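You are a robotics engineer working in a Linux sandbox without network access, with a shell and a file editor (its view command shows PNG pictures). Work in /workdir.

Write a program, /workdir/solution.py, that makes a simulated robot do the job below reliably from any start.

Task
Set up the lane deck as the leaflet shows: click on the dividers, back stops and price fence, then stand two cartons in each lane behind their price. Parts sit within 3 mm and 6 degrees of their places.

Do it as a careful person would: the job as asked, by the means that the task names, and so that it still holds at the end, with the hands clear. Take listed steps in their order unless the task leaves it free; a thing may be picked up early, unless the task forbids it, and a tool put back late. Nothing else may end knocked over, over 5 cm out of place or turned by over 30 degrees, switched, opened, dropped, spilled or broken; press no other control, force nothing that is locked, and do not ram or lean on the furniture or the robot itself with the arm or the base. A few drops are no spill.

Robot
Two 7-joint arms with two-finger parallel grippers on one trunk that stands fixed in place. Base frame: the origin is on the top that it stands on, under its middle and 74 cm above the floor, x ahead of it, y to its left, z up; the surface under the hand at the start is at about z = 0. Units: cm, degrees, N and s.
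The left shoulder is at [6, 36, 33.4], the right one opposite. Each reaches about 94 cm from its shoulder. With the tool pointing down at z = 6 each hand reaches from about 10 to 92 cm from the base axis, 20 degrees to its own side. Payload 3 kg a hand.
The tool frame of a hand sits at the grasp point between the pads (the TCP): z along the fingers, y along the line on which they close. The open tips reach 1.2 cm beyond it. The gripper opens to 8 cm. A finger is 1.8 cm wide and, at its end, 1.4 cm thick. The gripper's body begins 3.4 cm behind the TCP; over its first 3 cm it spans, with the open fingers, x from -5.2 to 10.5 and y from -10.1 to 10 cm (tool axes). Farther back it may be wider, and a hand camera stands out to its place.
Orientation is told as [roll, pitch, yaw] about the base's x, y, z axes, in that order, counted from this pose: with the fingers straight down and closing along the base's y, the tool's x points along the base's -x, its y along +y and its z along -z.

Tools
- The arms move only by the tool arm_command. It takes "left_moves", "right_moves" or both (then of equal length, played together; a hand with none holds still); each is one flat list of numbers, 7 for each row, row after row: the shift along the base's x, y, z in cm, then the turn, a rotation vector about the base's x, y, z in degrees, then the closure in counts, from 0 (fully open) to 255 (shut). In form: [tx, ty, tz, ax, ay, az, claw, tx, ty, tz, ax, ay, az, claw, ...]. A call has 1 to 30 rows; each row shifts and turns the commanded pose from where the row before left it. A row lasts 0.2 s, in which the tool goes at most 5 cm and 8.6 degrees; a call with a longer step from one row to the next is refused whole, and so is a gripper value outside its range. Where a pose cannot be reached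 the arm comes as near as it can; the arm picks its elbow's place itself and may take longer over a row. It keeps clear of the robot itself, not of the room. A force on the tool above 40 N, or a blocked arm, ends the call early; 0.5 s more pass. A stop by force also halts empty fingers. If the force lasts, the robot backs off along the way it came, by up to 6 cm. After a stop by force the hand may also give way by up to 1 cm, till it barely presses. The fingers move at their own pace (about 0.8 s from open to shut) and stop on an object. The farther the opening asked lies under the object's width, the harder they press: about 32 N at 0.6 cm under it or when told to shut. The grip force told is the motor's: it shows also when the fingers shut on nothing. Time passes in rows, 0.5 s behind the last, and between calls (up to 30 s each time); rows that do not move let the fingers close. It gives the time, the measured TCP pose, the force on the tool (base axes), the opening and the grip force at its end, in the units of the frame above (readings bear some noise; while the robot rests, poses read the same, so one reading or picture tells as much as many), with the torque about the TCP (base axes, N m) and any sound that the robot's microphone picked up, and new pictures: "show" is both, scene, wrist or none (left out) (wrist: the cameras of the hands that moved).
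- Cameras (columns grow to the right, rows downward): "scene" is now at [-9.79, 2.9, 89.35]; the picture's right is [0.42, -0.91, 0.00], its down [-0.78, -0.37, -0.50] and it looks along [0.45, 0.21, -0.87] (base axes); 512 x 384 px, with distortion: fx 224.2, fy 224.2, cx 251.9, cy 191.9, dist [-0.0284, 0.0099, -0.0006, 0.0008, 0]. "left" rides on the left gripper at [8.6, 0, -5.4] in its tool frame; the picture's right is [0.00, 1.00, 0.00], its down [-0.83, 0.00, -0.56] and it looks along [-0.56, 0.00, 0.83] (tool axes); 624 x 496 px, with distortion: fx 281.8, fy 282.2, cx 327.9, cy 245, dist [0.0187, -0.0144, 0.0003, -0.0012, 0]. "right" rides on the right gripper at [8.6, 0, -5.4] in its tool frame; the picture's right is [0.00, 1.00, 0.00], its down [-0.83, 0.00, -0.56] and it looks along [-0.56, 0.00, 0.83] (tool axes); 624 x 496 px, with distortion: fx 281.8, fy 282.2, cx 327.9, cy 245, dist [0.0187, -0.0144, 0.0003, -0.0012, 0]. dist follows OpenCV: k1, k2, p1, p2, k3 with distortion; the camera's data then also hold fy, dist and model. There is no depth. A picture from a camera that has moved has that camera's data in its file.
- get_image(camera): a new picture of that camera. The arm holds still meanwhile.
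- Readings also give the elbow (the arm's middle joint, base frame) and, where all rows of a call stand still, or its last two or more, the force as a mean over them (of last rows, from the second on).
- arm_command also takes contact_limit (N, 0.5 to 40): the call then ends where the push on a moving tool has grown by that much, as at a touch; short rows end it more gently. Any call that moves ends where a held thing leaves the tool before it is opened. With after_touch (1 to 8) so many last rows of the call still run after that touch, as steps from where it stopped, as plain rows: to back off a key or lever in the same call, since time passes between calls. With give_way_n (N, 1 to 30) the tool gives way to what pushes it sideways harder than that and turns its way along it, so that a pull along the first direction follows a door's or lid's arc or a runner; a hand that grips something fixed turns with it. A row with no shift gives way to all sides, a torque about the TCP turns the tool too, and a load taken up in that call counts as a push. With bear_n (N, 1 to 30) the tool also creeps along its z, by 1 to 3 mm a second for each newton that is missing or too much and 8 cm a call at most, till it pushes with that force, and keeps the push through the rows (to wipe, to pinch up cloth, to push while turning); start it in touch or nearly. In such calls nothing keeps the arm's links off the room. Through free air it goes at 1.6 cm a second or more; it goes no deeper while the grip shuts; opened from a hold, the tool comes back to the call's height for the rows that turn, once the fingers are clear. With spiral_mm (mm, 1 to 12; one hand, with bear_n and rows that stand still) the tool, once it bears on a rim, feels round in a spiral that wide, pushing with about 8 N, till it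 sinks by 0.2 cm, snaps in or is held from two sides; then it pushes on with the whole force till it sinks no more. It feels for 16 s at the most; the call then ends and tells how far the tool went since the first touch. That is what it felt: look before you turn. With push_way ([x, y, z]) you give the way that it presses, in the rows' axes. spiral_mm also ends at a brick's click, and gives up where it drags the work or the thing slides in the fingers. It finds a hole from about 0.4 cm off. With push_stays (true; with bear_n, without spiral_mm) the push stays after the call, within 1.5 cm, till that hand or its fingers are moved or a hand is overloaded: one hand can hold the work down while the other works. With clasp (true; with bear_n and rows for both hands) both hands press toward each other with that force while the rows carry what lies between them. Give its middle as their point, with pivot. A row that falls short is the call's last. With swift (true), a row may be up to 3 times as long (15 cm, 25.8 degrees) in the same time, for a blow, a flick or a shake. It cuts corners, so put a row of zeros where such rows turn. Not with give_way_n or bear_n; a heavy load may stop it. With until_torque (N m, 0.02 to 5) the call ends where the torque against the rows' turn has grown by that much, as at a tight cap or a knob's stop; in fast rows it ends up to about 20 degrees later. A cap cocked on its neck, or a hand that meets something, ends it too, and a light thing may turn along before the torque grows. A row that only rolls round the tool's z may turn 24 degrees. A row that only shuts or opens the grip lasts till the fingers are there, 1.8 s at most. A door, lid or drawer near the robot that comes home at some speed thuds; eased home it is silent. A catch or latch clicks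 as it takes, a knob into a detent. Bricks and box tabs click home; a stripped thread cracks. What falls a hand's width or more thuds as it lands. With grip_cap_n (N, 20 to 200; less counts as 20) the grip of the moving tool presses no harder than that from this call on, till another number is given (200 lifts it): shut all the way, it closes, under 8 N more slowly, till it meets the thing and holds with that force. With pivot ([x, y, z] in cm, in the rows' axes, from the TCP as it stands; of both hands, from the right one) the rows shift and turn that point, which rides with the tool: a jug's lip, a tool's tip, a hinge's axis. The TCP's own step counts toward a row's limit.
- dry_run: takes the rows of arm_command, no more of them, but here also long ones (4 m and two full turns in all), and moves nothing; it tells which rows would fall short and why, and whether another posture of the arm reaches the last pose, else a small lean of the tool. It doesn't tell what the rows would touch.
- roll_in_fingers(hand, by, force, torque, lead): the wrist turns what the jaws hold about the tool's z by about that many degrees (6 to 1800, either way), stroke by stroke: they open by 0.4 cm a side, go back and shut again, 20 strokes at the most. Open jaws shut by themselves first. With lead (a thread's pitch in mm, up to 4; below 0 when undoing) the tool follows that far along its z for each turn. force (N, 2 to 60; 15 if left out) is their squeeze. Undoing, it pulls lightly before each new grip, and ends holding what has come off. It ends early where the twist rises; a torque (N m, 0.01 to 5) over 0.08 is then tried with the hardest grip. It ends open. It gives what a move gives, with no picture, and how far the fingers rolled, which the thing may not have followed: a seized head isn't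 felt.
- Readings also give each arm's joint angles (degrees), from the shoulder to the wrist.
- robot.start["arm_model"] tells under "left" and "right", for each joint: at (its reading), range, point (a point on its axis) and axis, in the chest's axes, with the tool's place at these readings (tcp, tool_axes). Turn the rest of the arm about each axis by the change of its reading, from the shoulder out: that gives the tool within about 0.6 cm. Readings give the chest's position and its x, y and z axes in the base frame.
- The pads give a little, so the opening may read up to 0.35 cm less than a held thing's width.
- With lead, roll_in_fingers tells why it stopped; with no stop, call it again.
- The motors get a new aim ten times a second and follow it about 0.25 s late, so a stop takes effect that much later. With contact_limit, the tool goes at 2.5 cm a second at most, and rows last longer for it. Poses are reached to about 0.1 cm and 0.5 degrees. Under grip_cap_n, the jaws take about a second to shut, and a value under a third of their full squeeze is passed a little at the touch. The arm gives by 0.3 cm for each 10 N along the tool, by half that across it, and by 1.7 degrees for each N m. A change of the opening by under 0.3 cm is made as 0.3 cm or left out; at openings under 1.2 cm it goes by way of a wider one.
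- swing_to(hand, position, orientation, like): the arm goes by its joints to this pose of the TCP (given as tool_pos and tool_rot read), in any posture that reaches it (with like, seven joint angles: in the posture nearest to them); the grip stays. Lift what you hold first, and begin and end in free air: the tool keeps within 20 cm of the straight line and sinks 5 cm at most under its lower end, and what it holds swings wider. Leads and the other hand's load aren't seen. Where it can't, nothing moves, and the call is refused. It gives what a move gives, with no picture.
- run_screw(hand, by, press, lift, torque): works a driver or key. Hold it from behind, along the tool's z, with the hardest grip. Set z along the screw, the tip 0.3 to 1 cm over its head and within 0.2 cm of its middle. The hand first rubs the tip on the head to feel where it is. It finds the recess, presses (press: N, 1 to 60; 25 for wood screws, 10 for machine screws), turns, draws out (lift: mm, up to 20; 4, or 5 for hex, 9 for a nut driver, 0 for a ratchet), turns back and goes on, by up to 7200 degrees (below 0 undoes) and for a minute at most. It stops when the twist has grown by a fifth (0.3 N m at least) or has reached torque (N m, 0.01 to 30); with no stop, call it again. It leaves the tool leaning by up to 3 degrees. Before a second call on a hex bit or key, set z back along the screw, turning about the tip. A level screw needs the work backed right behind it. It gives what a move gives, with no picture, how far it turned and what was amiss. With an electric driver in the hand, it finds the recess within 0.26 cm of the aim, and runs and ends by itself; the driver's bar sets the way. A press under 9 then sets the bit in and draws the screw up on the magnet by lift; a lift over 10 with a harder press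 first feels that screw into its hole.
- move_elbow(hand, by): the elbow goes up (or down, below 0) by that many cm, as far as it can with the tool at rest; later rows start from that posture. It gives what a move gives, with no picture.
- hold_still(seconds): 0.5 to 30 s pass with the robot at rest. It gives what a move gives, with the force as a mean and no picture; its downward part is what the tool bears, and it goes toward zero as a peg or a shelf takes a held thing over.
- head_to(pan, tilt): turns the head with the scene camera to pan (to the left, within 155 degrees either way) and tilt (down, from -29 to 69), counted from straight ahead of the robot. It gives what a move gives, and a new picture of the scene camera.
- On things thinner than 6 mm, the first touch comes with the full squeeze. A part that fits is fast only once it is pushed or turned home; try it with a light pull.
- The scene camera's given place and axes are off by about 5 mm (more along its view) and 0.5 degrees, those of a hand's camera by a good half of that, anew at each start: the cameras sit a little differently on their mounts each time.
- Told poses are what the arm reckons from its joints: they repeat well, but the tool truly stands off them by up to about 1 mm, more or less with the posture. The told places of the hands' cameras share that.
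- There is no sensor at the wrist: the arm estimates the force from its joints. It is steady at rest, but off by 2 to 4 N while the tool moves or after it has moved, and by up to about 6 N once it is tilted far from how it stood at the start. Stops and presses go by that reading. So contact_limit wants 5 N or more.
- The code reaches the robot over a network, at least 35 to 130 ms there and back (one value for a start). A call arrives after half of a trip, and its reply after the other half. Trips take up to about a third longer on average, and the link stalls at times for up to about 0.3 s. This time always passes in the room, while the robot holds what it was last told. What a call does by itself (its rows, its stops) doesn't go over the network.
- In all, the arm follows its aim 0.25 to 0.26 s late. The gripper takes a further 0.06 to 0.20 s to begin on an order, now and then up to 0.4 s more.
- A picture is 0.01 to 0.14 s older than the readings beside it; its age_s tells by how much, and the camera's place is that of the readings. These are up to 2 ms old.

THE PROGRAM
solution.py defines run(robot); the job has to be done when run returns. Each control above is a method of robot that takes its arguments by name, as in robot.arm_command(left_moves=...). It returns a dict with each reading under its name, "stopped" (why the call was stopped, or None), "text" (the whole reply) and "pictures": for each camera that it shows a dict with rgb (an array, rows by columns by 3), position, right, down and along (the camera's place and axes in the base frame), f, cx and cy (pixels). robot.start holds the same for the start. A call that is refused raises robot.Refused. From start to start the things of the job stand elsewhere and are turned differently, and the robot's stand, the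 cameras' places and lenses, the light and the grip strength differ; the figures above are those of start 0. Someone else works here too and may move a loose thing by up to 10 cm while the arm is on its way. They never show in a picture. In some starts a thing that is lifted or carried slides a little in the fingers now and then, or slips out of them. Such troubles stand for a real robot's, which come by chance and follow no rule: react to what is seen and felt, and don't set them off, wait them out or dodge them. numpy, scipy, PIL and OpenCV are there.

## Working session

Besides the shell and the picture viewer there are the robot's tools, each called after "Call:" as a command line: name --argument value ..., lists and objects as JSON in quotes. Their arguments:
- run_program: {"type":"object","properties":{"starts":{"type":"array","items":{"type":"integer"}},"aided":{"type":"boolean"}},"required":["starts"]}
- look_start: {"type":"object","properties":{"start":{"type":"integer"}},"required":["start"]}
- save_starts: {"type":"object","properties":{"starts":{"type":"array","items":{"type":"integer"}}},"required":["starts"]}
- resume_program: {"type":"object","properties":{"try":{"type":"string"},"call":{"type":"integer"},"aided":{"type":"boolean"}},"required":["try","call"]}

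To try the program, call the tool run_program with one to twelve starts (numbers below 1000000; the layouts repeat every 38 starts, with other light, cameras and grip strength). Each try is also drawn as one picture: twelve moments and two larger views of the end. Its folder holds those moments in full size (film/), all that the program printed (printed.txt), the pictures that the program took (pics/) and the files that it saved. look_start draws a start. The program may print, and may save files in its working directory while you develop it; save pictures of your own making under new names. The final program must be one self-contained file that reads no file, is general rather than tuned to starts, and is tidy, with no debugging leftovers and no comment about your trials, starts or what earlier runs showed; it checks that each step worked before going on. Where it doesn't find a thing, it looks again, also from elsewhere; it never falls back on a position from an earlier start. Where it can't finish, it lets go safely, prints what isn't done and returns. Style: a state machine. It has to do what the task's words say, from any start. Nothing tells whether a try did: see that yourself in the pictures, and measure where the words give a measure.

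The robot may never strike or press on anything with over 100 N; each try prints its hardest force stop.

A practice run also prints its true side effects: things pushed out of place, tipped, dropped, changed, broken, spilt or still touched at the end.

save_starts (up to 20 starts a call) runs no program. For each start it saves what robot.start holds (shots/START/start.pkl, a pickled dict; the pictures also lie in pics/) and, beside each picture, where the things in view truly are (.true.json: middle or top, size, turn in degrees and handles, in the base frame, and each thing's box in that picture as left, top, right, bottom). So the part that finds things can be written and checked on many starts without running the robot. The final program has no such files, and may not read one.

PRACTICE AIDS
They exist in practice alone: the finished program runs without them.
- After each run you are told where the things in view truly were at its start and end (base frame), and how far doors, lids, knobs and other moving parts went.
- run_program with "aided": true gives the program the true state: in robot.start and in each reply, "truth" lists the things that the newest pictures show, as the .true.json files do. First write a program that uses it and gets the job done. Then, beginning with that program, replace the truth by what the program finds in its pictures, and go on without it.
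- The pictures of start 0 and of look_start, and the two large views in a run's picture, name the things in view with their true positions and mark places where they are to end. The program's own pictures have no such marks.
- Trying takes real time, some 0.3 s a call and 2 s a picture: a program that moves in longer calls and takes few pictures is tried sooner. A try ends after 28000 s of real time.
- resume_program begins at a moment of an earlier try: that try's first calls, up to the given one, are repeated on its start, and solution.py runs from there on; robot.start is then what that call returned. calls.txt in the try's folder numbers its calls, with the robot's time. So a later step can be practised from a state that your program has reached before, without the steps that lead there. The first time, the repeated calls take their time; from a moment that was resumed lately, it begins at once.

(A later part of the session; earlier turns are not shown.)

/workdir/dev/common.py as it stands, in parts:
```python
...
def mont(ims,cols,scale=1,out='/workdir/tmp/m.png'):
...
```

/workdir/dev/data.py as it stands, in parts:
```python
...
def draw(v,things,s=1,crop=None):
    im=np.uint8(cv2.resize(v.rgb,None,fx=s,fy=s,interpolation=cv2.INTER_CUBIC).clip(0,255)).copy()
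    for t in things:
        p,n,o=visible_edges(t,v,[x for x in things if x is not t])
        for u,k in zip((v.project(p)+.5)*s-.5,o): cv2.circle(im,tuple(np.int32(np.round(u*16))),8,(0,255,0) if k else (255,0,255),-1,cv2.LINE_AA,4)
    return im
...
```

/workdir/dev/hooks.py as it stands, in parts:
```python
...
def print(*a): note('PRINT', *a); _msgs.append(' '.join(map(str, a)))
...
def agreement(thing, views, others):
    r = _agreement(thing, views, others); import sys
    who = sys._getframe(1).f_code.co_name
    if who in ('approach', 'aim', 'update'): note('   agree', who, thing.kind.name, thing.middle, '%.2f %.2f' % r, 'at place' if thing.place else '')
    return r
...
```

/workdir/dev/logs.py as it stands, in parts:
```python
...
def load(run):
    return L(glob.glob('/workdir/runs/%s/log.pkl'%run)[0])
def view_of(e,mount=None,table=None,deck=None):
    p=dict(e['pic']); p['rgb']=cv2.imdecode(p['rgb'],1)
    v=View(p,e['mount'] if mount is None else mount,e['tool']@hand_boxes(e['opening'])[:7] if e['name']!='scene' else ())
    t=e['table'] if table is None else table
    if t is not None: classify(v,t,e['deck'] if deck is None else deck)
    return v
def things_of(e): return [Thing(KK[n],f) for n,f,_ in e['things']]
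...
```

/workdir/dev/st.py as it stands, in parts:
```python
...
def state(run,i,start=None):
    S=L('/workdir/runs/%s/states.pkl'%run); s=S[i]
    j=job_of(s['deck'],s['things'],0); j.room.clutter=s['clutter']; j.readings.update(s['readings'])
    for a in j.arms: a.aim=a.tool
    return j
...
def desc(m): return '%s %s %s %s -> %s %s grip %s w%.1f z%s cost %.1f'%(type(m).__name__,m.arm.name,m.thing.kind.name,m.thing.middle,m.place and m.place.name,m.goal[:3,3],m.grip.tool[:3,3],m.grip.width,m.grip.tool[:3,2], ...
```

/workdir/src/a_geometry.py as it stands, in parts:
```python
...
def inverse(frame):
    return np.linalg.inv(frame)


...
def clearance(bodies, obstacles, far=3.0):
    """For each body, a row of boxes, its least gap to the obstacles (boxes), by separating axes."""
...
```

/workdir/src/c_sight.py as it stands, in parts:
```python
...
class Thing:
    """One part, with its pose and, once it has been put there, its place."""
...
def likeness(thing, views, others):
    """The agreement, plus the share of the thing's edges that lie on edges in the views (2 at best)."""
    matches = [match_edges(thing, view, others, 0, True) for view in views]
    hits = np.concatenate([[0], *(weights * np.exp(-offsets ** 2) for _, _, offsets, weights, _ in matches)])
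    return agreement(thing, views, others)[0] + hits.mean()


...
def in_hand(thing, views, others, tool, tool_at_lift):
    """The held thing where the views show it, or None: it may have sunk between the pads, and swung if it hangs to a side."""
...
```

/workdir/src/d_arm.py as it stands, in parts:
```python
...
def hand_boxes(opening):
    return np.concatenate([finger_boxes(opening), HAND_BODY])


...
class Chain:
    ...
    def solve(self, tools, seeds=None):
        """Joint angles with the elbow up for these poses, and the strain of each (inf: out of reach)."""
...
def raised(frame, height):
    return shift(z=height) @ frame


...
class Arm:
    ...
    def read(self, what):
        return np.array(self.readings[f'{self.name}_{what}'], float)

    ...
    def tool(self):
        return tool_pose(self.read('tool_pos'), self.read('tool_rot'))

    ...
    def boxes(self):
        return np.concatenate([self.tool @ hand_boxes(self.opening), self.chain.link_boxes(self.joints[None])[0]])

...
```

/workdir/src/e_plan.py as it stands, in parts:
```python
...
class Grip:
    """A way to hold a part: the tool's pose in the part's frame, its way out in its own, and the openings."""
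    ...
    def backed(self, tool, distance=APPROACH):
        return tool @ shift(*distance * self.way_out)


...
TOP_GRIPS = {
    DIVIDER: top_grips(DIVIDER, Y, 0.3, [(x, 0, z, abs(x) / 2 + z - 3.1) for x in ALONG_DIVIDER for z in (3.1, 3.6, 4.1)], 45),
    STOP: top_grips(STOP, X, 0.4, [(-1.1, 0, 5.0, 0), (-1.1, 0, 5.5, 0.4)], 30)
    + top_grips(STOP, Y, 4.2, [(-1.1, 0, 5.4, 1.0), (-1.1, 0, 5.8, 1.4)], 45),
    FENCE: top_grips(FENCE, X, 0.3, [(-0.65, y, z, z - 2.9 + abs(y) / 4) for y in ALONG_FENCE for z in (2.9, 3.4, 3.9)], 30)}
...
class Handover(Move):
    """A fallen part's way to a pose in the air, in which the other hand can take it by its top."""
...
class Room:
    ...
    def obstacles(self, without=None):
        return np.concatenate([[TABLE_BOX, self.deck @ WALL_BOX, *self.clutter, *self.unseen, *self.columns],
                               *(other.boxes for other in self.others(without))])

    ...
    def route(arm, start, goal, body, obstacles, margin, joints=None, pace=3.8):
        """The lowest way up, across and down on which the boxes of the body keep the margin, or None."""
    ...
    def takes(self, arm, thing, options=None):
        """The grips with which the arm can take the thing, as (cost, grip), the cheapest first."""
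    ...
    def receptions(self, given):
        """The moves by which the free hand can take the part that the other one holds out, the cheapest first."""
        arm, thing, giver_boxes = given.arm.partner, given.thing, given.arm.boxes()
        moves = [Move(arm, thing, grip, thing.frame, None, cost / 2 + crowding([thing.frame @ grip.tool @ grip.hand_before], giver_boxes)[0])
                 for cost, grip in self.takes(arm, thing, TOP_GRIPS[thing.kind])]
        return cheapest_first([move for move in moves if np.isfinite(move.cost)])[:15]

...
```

```bash
cd /workdir && cat > tmp/q9.py <<'E'
from dev.logs import *
np.set_printoptions(suppress=True,precision=2,linewidth=200)
ims=[]
for run,i in (('023_start2',46),('023_start2',36)):
    E=load(run); e=E[i]; v=view_of(e); T=things_of(e); k,hold,goal,_=e['move']
    th=Thing(T[k].kind,e['tool']@inverse(hold)); others=[t for n,t in enumerate(T) if n!=k]
    lift=T[k].frame@hold
    seen=in_hand(th,[v],others,e['tool'],lift)
    print(agreement(th,[v],others),likeness(th,[v],others),agreement(seen,[v],others),likeness(seen,[v],others))
    ims+=[draw(v,[th],1,others),draw(v,[seen],1,others)]
mont(ims,2,1)
E
python3 -m tmp.q9
```

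```text
(np.float64(0.4663681684405183), np.float64(0.3469385573222813)) 0.49826786944322005 (np.float64(0.8945566741512371), np.float64(0.06499324641589196)) 1.4295224813590508
(np.float64(0.846602794562785), np.float64(0.8179327014080428)) 1.2418271611709384 (np.float64(0.9033946875214269), np.float64(0.8186171789019271)) 1.5389198362348382
```

View /workdir/tmp/m.png

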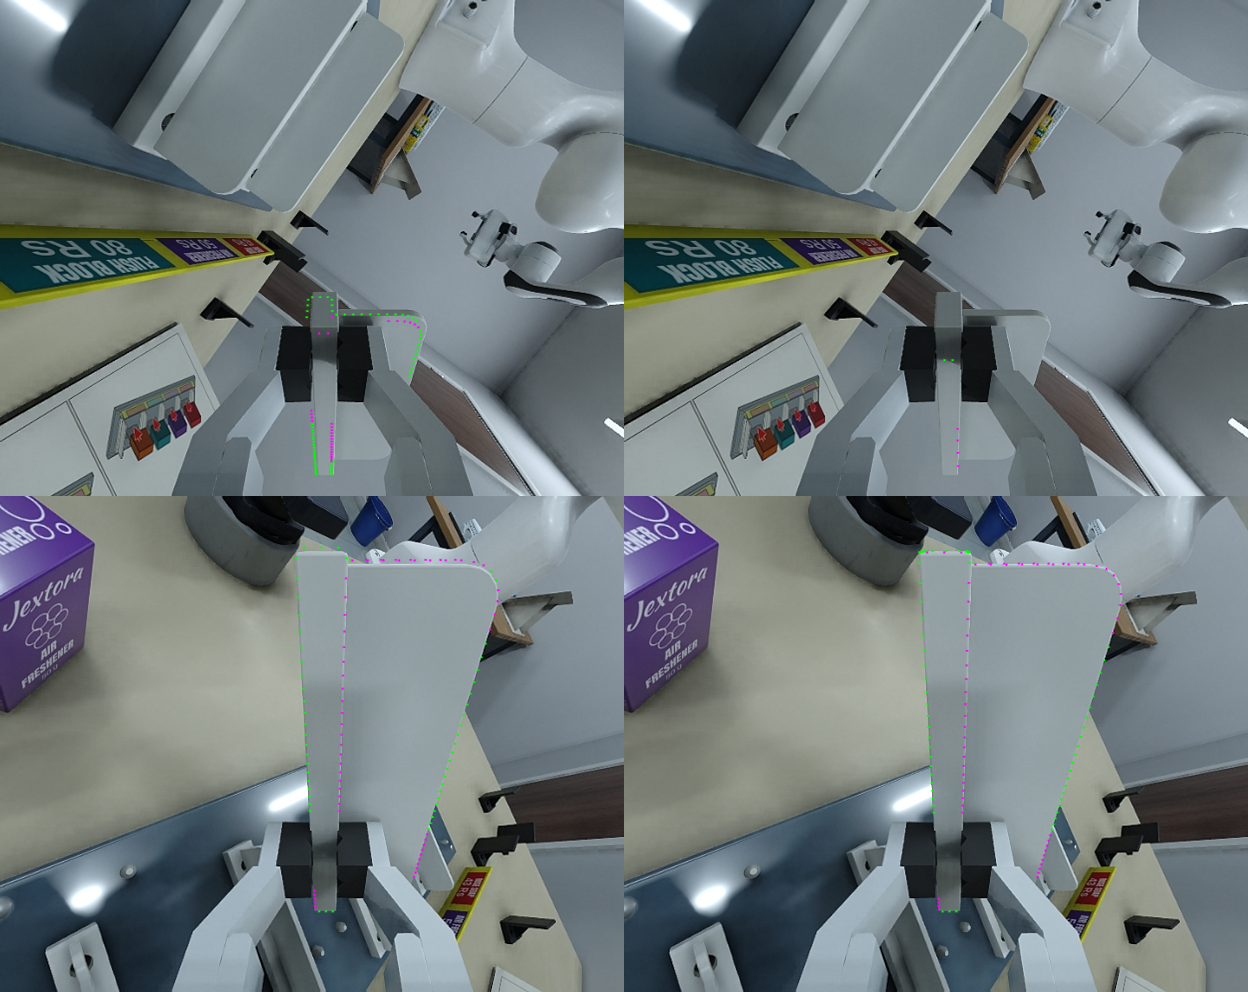

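```bash
cd /workdir && cat > tmp/q10.py <<'E'
from dev.st import *
j=state('023_start2',6); r=j.room; e=L('runs/023_start2/log.pkl')[36]; k,hold,goal,_=e['move']
th=r.things[k]; giver,arm=j.arms[1],j.arms[0]
grip=Grip(hold,0.85); given=Handover(giver,th,grip,goal); th.frame=given.held; giver.waiting=True
print(th.kind.name,th.middle,giver.joints,giver.read('elbow'), giver.drift)
R=r.receptions(given); print(len(R),len(r.takes(arm,th,TOP_GRIPS[th.kind])))
for m in R[:6]:
    g=m.grip.backed(m.grasp); print(desc(m),g[:3,3],g[:3,2])
    body=hand_boxes(8.0); ob=np.array([*r.obstacles(),*arm.keep_out])
    print('  end gaps',clearance([g@body],r.obstacles()),clearance([g@body],arm.keep_out),clearance([g@hand_boxes(2)],arm.keep_out), [None if p is None else len(p) for p in (r.route(arm,arm.tool,g,b,r.obstacles(),1.0,arm.joints) for b in (body,hand_boxes(2)))])
    print('  up',[clearance([raised(g,h)@body],arm.keep_out)[0].round(1) for h in (0,3,6,9,12,15,20,25)], [arm.chain.solve([raised(g,h)])[1][0].round(1) for h in (0,3,6,9,12,15,20,25)])
E
python3 -m tmp.q10
```

```text
divider [ 25.91 -12.07  13.94] [-112.3  -16.2  129.9  154.6   69.    84.3  -35.1] [ 17.11 -25.5   62.3 ] [-124.88  -26.16  126.46   -1.09    6.86   11.13   -4.27]
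0 35
```

```bash
cd /workdir && cat >> tmp/q10.py <<'E'
B=giver.boxes()
for c,g in r.takes(arm,th,TOP_GRIPS[th.kind])[:12]:
    H=th.frame@g.tool@g.hand_before
    print(round(c,1),g.tool[:3,3],g.tool[:3,2],np.array([clearance([H],[b],7)[0] for b in B]))
E
python3 -m tmp.q10
```

```text
divider [ 25.91 -12.07  13.94] [-112.3  -16.2  129.9  154.6   69.    84.3  -35.1] [ 17.11 -25.5   62.3 ] [-124.88  -26.16  126.46   -1.09    6.86   11.13   -4.27]
0 35
2.1 [2.  0.  3.1] [-0.26  0.   -0.97] [1.91 1.81 1.71 2.76 2.72 2.76 0.7  2.06 2.26 3.85 1.36 7.   2.55 5.76]
2.1 [2.  0.  3.1] [-0.26  0.   -0.97] [1.91 1.81 1.71 2.76 2.72 2.76 0.7  2.06 2.26 3.85 1.36 7.   2.55 5.76]
2.4 [2.  0.  3.1] [-0.5   0.   -0.87] [1.7  1.6  1.5  3.   2.95 2.98 1.45 2.06 2.11 3.32 1.36 7.   2.18 5.76]
2.4 [2.  0.  3.1] [-0.5   0.   -0.87] [1.7  1.6  1.5  3.   2.95 2.98 1.45 2.06 2.11 3.32 1.36 7.   2.18 5.76]
2.6 [2.  0.  3.6] [-0.26  0.   -0.97] [1.91 1.81 1.71 3.21 3.17 3.21 0.7  2.34 2.3  3.86 1.36 7.   2.72 5.76]
2.6 [2.  0.  3.6] [-0.26  0.   -0.97] [1.91 1.81 1.71 3.21 3.17 3.21 0.7  2.34 2.3  3.86 1.36 7.   2.72 5.76]
2.8 [2.  0.  3.6] [-0.5   0.   -0.87] [1.7  1.6  1.5  3.43 3.38 3.42 1.45 2.39 2.25 3.82 1.36 7.   2.35 5.76]
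2.8 [2.  0.  3.6] [-0.5   0.   -0.87] [1.7  1.6  1.5  3.43 3.38 3.42 1.45 2.39 2.25 3.82 1.36 7.   2.35 5.76]
2.9 [4.  0.  3.1] [-0.26  0.   -0.97] [3.91 3.81 3.71 3.91 3.81 3.71 2.38 2.59 2.25 3.85 1.36 7.   2.28 5.76]
2.9 [4.  0.  3.1] [-0.26  0.   -0.97] [3.91 3.81 3.71 3.91 3.81 3.71 2.7  2.59 2.25 3.85 1.36 7.   2.28 5.76]
3.1 [4.  0.  3.1] [ 0.  0. -1.] [4.01 3.9  3.8  4.21 4.1  4.   1.78 2.24 2.25 3.85 1.36 7.   2.62 5.76]
3.1 [4.  0.  3.1] [ 0.  0. -1.] [4.01 3.9  3.8  4.21 4.1  4.   1.78 2.24 2.25 3.85 1.36 7.   2.62 5.76]
```

```bash
cd /workdir && sed -n '238,256p' runs/023_start18/notes.txt | sed -E 's/ q \[[^]]*\]//' | cut -c1-200; grep -h "HEARD snap" runs/02[23]_*/notes.txt | sed -E 's/ q \[[^]]*\]//' | awk '{print $4}' | sort | uniq -c; grep -h -B3 "HEARD pop" runs/02[23]_*/notes.txt | sed -E 's/ q \[[^]]*\]//' | cut -c1-160;  sed -n '636,700p' runs/023_start2/notes.txt | sed -E 's/ q \[[^]]*\]//' | grep -v "arm_c.* w [78]" | cut -c1-200
```

```text
  #169 arm_c left rows=6 t=263.4 [28.29, 38.34, 3.06] [0.1, 29.8, 3.3] F [-1.6, 0.5, 1.7] w 2.01 e 62.3
STATE grip 
  #170 arm_c left rows=1 t=264.6 [28.29, 38.35, 3.07] [0.1, 29.7, 3.3] F [-1.4, 0.5, 2.0] w 0.25 e 62.3
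STATE carry 
  #171 arm_c left rows=5 t=266.3 [30.31, 31.42, 6.22] [0.2, 29.7, 0.0] F [-2.5, 1.3, -1.6] w 0.25 e 63.89
STATE aim 
  #172 picture 36 left
    TRUTH aim divider off(tool) [ 0.01 -0.01  0.06] tilt 0 yaw -90.0 mine -90.2 
  AIM divider slide [ 0.05  0.05 -0.11  0.08 -0.22 -0.14] deck [ 0.06  0.04 -0.04 -0.14  0.01  0.02]
STATE click 
  #173 arm_c left rows=2 t=268.3 [30.31, 31.44, 5.3] [0.2, 29.7, 0.0] F [-1.6, -0.6, 0.3] w 0.25 e 63.2
  #174 arm_c left rows=4 t=269.8 [30.38, 31.44, 4.61] [0.2, 29.8, 0.1] F [-1.6, 1.7, 3.0] w 0.25 e 62.52
  #175 arm_c left rows=5 t=271.6 [30.38, 31.4, 4.48] [0.1, 30.0, 0.0] F [0.2, 0.3, -0.5] w 0.25 e 62.4 HEARD snap STOPPED stopped in row 5 (left hand): the force on the tool passed its limit at 40 N (
    TEXT left joints allow a turn about the tool's z of: [260.0, -110.0] | heard: snap | stops so far: 1, the hardest at 40 N | stopped in row 5 (left hand): the force on the tool passed its limit at 
  #176 arm_c left rows=1 t=272.4 [30.38, 31.4, 4.48] [0.1, 30.0, 0.0] F [-0.8, 1.2, -0.4] w 0.25 e 62.41
STATE release 
  #177 arm_c left rows=1 t=273.5 [30.38, 31.4, 4.48] [0.1, 30.0, 0.0] F [-0.5, 1.0, -0.8] w 1.46 e 62.41
  #178 arm_c left rows=4 t=274.9 [30.34, 31.39, 9.42] [0.1, 30.0, -0.1] F [-1.0, 0.4, -0.6] w 1.46 e 65.11
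STATE choose 6
     33 rows=2
      5 rows=3
     60 rows=5
  #241 arm_c right rows=22 t=426.3 [41.76, -4.21, 6.96] [64.6, -27.0, 36.3] F [-0.8, -0.1, 0.9] w 0.82 e 55.8 STOPPED stopped in row 10 (right hand): the force 
    TEXT right joints allow a turn about the tool's z of: [210.0, -110.0] | stops so far: 1, the hardest at 40 N | stopped in row 10 (right hand): the force on 
  #242 arm_c right rows=1 t=427.3 [41.75, -4.22, 6.96] [64.6, -27.0, 36.3] F [-0.2, -0.4, 0.0] w 1.52 e 55.8
  #243 arm_c right rows=4 t=428.6 [43.61, -8.48, 8.89] [64.6, -27.0, 36.2] F [0.6, 0.7, -1.6] w 1.52 e 57.2 HEARD pop
  #393 arm_c left rows=2 t=652.6 [44.33, -0.83, 6.91] [0.0, 0.0, -91.2] F [-0.9, -0.9, 0.5] w 2.03 e 58.79
  #394 arm_c left rows=6 t=654.4 [44.32, -0.81, 3.87] [0.0, 0.0, -91.2] F [-1.1, 0.7, 0.3] w 2.03 e 57.11
STATE grip 
  #395 arm_c left rows=1 t=655.4 [44.31, -0.81, 3.88] [0.0, 0.0, -91.2] F [-1.3, 0.6, 0.6] w 0.23 e 57.11
STATE carry 
  #396 arm_c left rows=16 t=657.9 [36.64, -2.64, 12.88] [0.3, 0.0, -90.9] F [-0.4, -0.2, 0.5] w 0.0 e 62.81 STOPPED stopped in row 9 (left hand): the held thing left the tool; the commanded pose is no
    TEXT left joints allow a turn about the tool's z of: [210.0, -160.0] | stops so far: 1, the hardest at 40 N | stopped in row 9 (left hand): the held thing left the tool; the commanded pose is now 
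STATE dropped 
  #397 arm_c left rows=1 t=658.9 [36.65, -2.67, 12.9] [0.4, 0.0, -90.9] F [-0.8, -0.3, 0.3] w 1.4 e 62.81
  #398 arm_c left rows=4 t=660.3 [36.59, -2.6, 17.86] [0.3, 0.0, -90.9] F [-1.3, 0.4, -1.2] w 1.4 e 64.32
PRINT price fence: it slipped from the fingers
STATE search_near 
  #401 picture 76 left
  #405 picture 77 left
  #409 picture 78 left
  #412 picture 79 left
  #415 picture 80 left
   agree update rose soap carton [ 42.35 -28.01   4.25] 0.77 3.31 
   agree update rose soap carton [ 41.56 -38.92   4.25] 0.87 1.28 
   agree update air freshener carton [ 13.13 -18.34   3.9 ] 0.97 1.79 
   agree update air freshener carton [ 20.29 -27.28   3.9 ] 0.95 2.42 
   agree update flush block carton [ 50.01 -24.82   3.5 ] 0.84 3.86 
   agree update flush block carton [ 60.71 -35.9    3.5 ] 0.84 2.04 
   agree update moth ball carton [ 33.9  -36.18   3.7 ] 0.84 0.59 
   agree update moth ball carton [ 36.08 -27.82   3.7 ] 0.83 2.49 
   agree update back stop [35.76 -7.78  4.2 ] 0.85 3.95 at place
   agree update back stop [34.96 -0.07  4.2 ] 0.86 4.35 at place
   agree update back stop [34.17  7.63  4.2 ] 0.84 4.31 at place
   agree update back stop [ 34.55 -15.47   4.2 ] 0.87 3.68 at place
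   agree update divider [33.26 -3.92  3.4 ] 0.73 4.18 at place
   agree update divider [33.26  3.78  3.4 ] 0.78 3.93 at place
   agree update divider [ 33.25 -11.62   3.4 ] 0.66 4.17 at place
   agree update divider [ 33.25 -19.32   3.4 ] 0.64 3.44 at place
   agree update divider [33.27 11.48  3.4 ] 0.83 3.90 at place
STATE choose 20
  #418 swing left rows=0 t=703.3 [11.97, 90.04, 39.25] [-0.1, 0.2, 70.0] F [-0.4, 1.0, 1.3] w 7.96 e 65.42
  PLAN Handover right price fence [40.32  0.96  2.3 ] -> None [44.   -1.69 14.21] grip [ 0.  -1.6 -0.4] 1.6 z [0. 0. 1.] cost 6.3 cpu 3.0
STATE approach 
  #422 picture 81 right
  #424 arm_c right rows=14 t=714.0 [39.97, -0.56, 9.47] [-2.6, 0.4, 89.2] F [0.2, -0.9, -1.6] w 2.92 e 57.72
  #425 move_ right rows=0 t=715.5 [40.04, -0.56, 9.47] [-2.6, 0.4, 89.1] F [-0.1, -2.0, -1.4] w 2.92 e 61.0
  #426 picture 82 right
   agree approach price fence [40.29  1.04  2.3 ] 0.68 0.72 
  #427 arm_c right rows=2 t=717.3 [40.12, -0.51, 7.43] [-2.6, 0.5, 89.1] F [-1.4, 0.8, -0.8] w 2.92 e 59.91
  #428 arm_c right rows=7 t=719.3 [40.15, -0.48, 4.43] [-2.6, 0.5, 89.1] F [-0.9, -0.9, -0.5] w 2.92 e 58.21
STATE grip 
  #429 arm_c right rows=1 t=720.3 [40.15, -0.48, 4.42] [-2.6, 0.5, 89.1] F [-0.9, -1.1, -0.6] w 0.23 e 58.21
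  #430 arm_c right rows=1 t=721.5 [40.15, -0.48, 4.42] [-2.6, 0.5, 89.1] F [-0.9, -1.0, -0.5] w 2.26 e 58.21
  #431 arm_c right rows=4 t=722.9 [39.95, -0.5, 9.45] [-2.6, 0.5, 89.2] F [-0.9, -0.7, -2.7] w 2.26 e 61.0
PRINT price fence: the grip missed it
STATE search_near 
  #434 picture 83 right
  #438 picture 84 right
```

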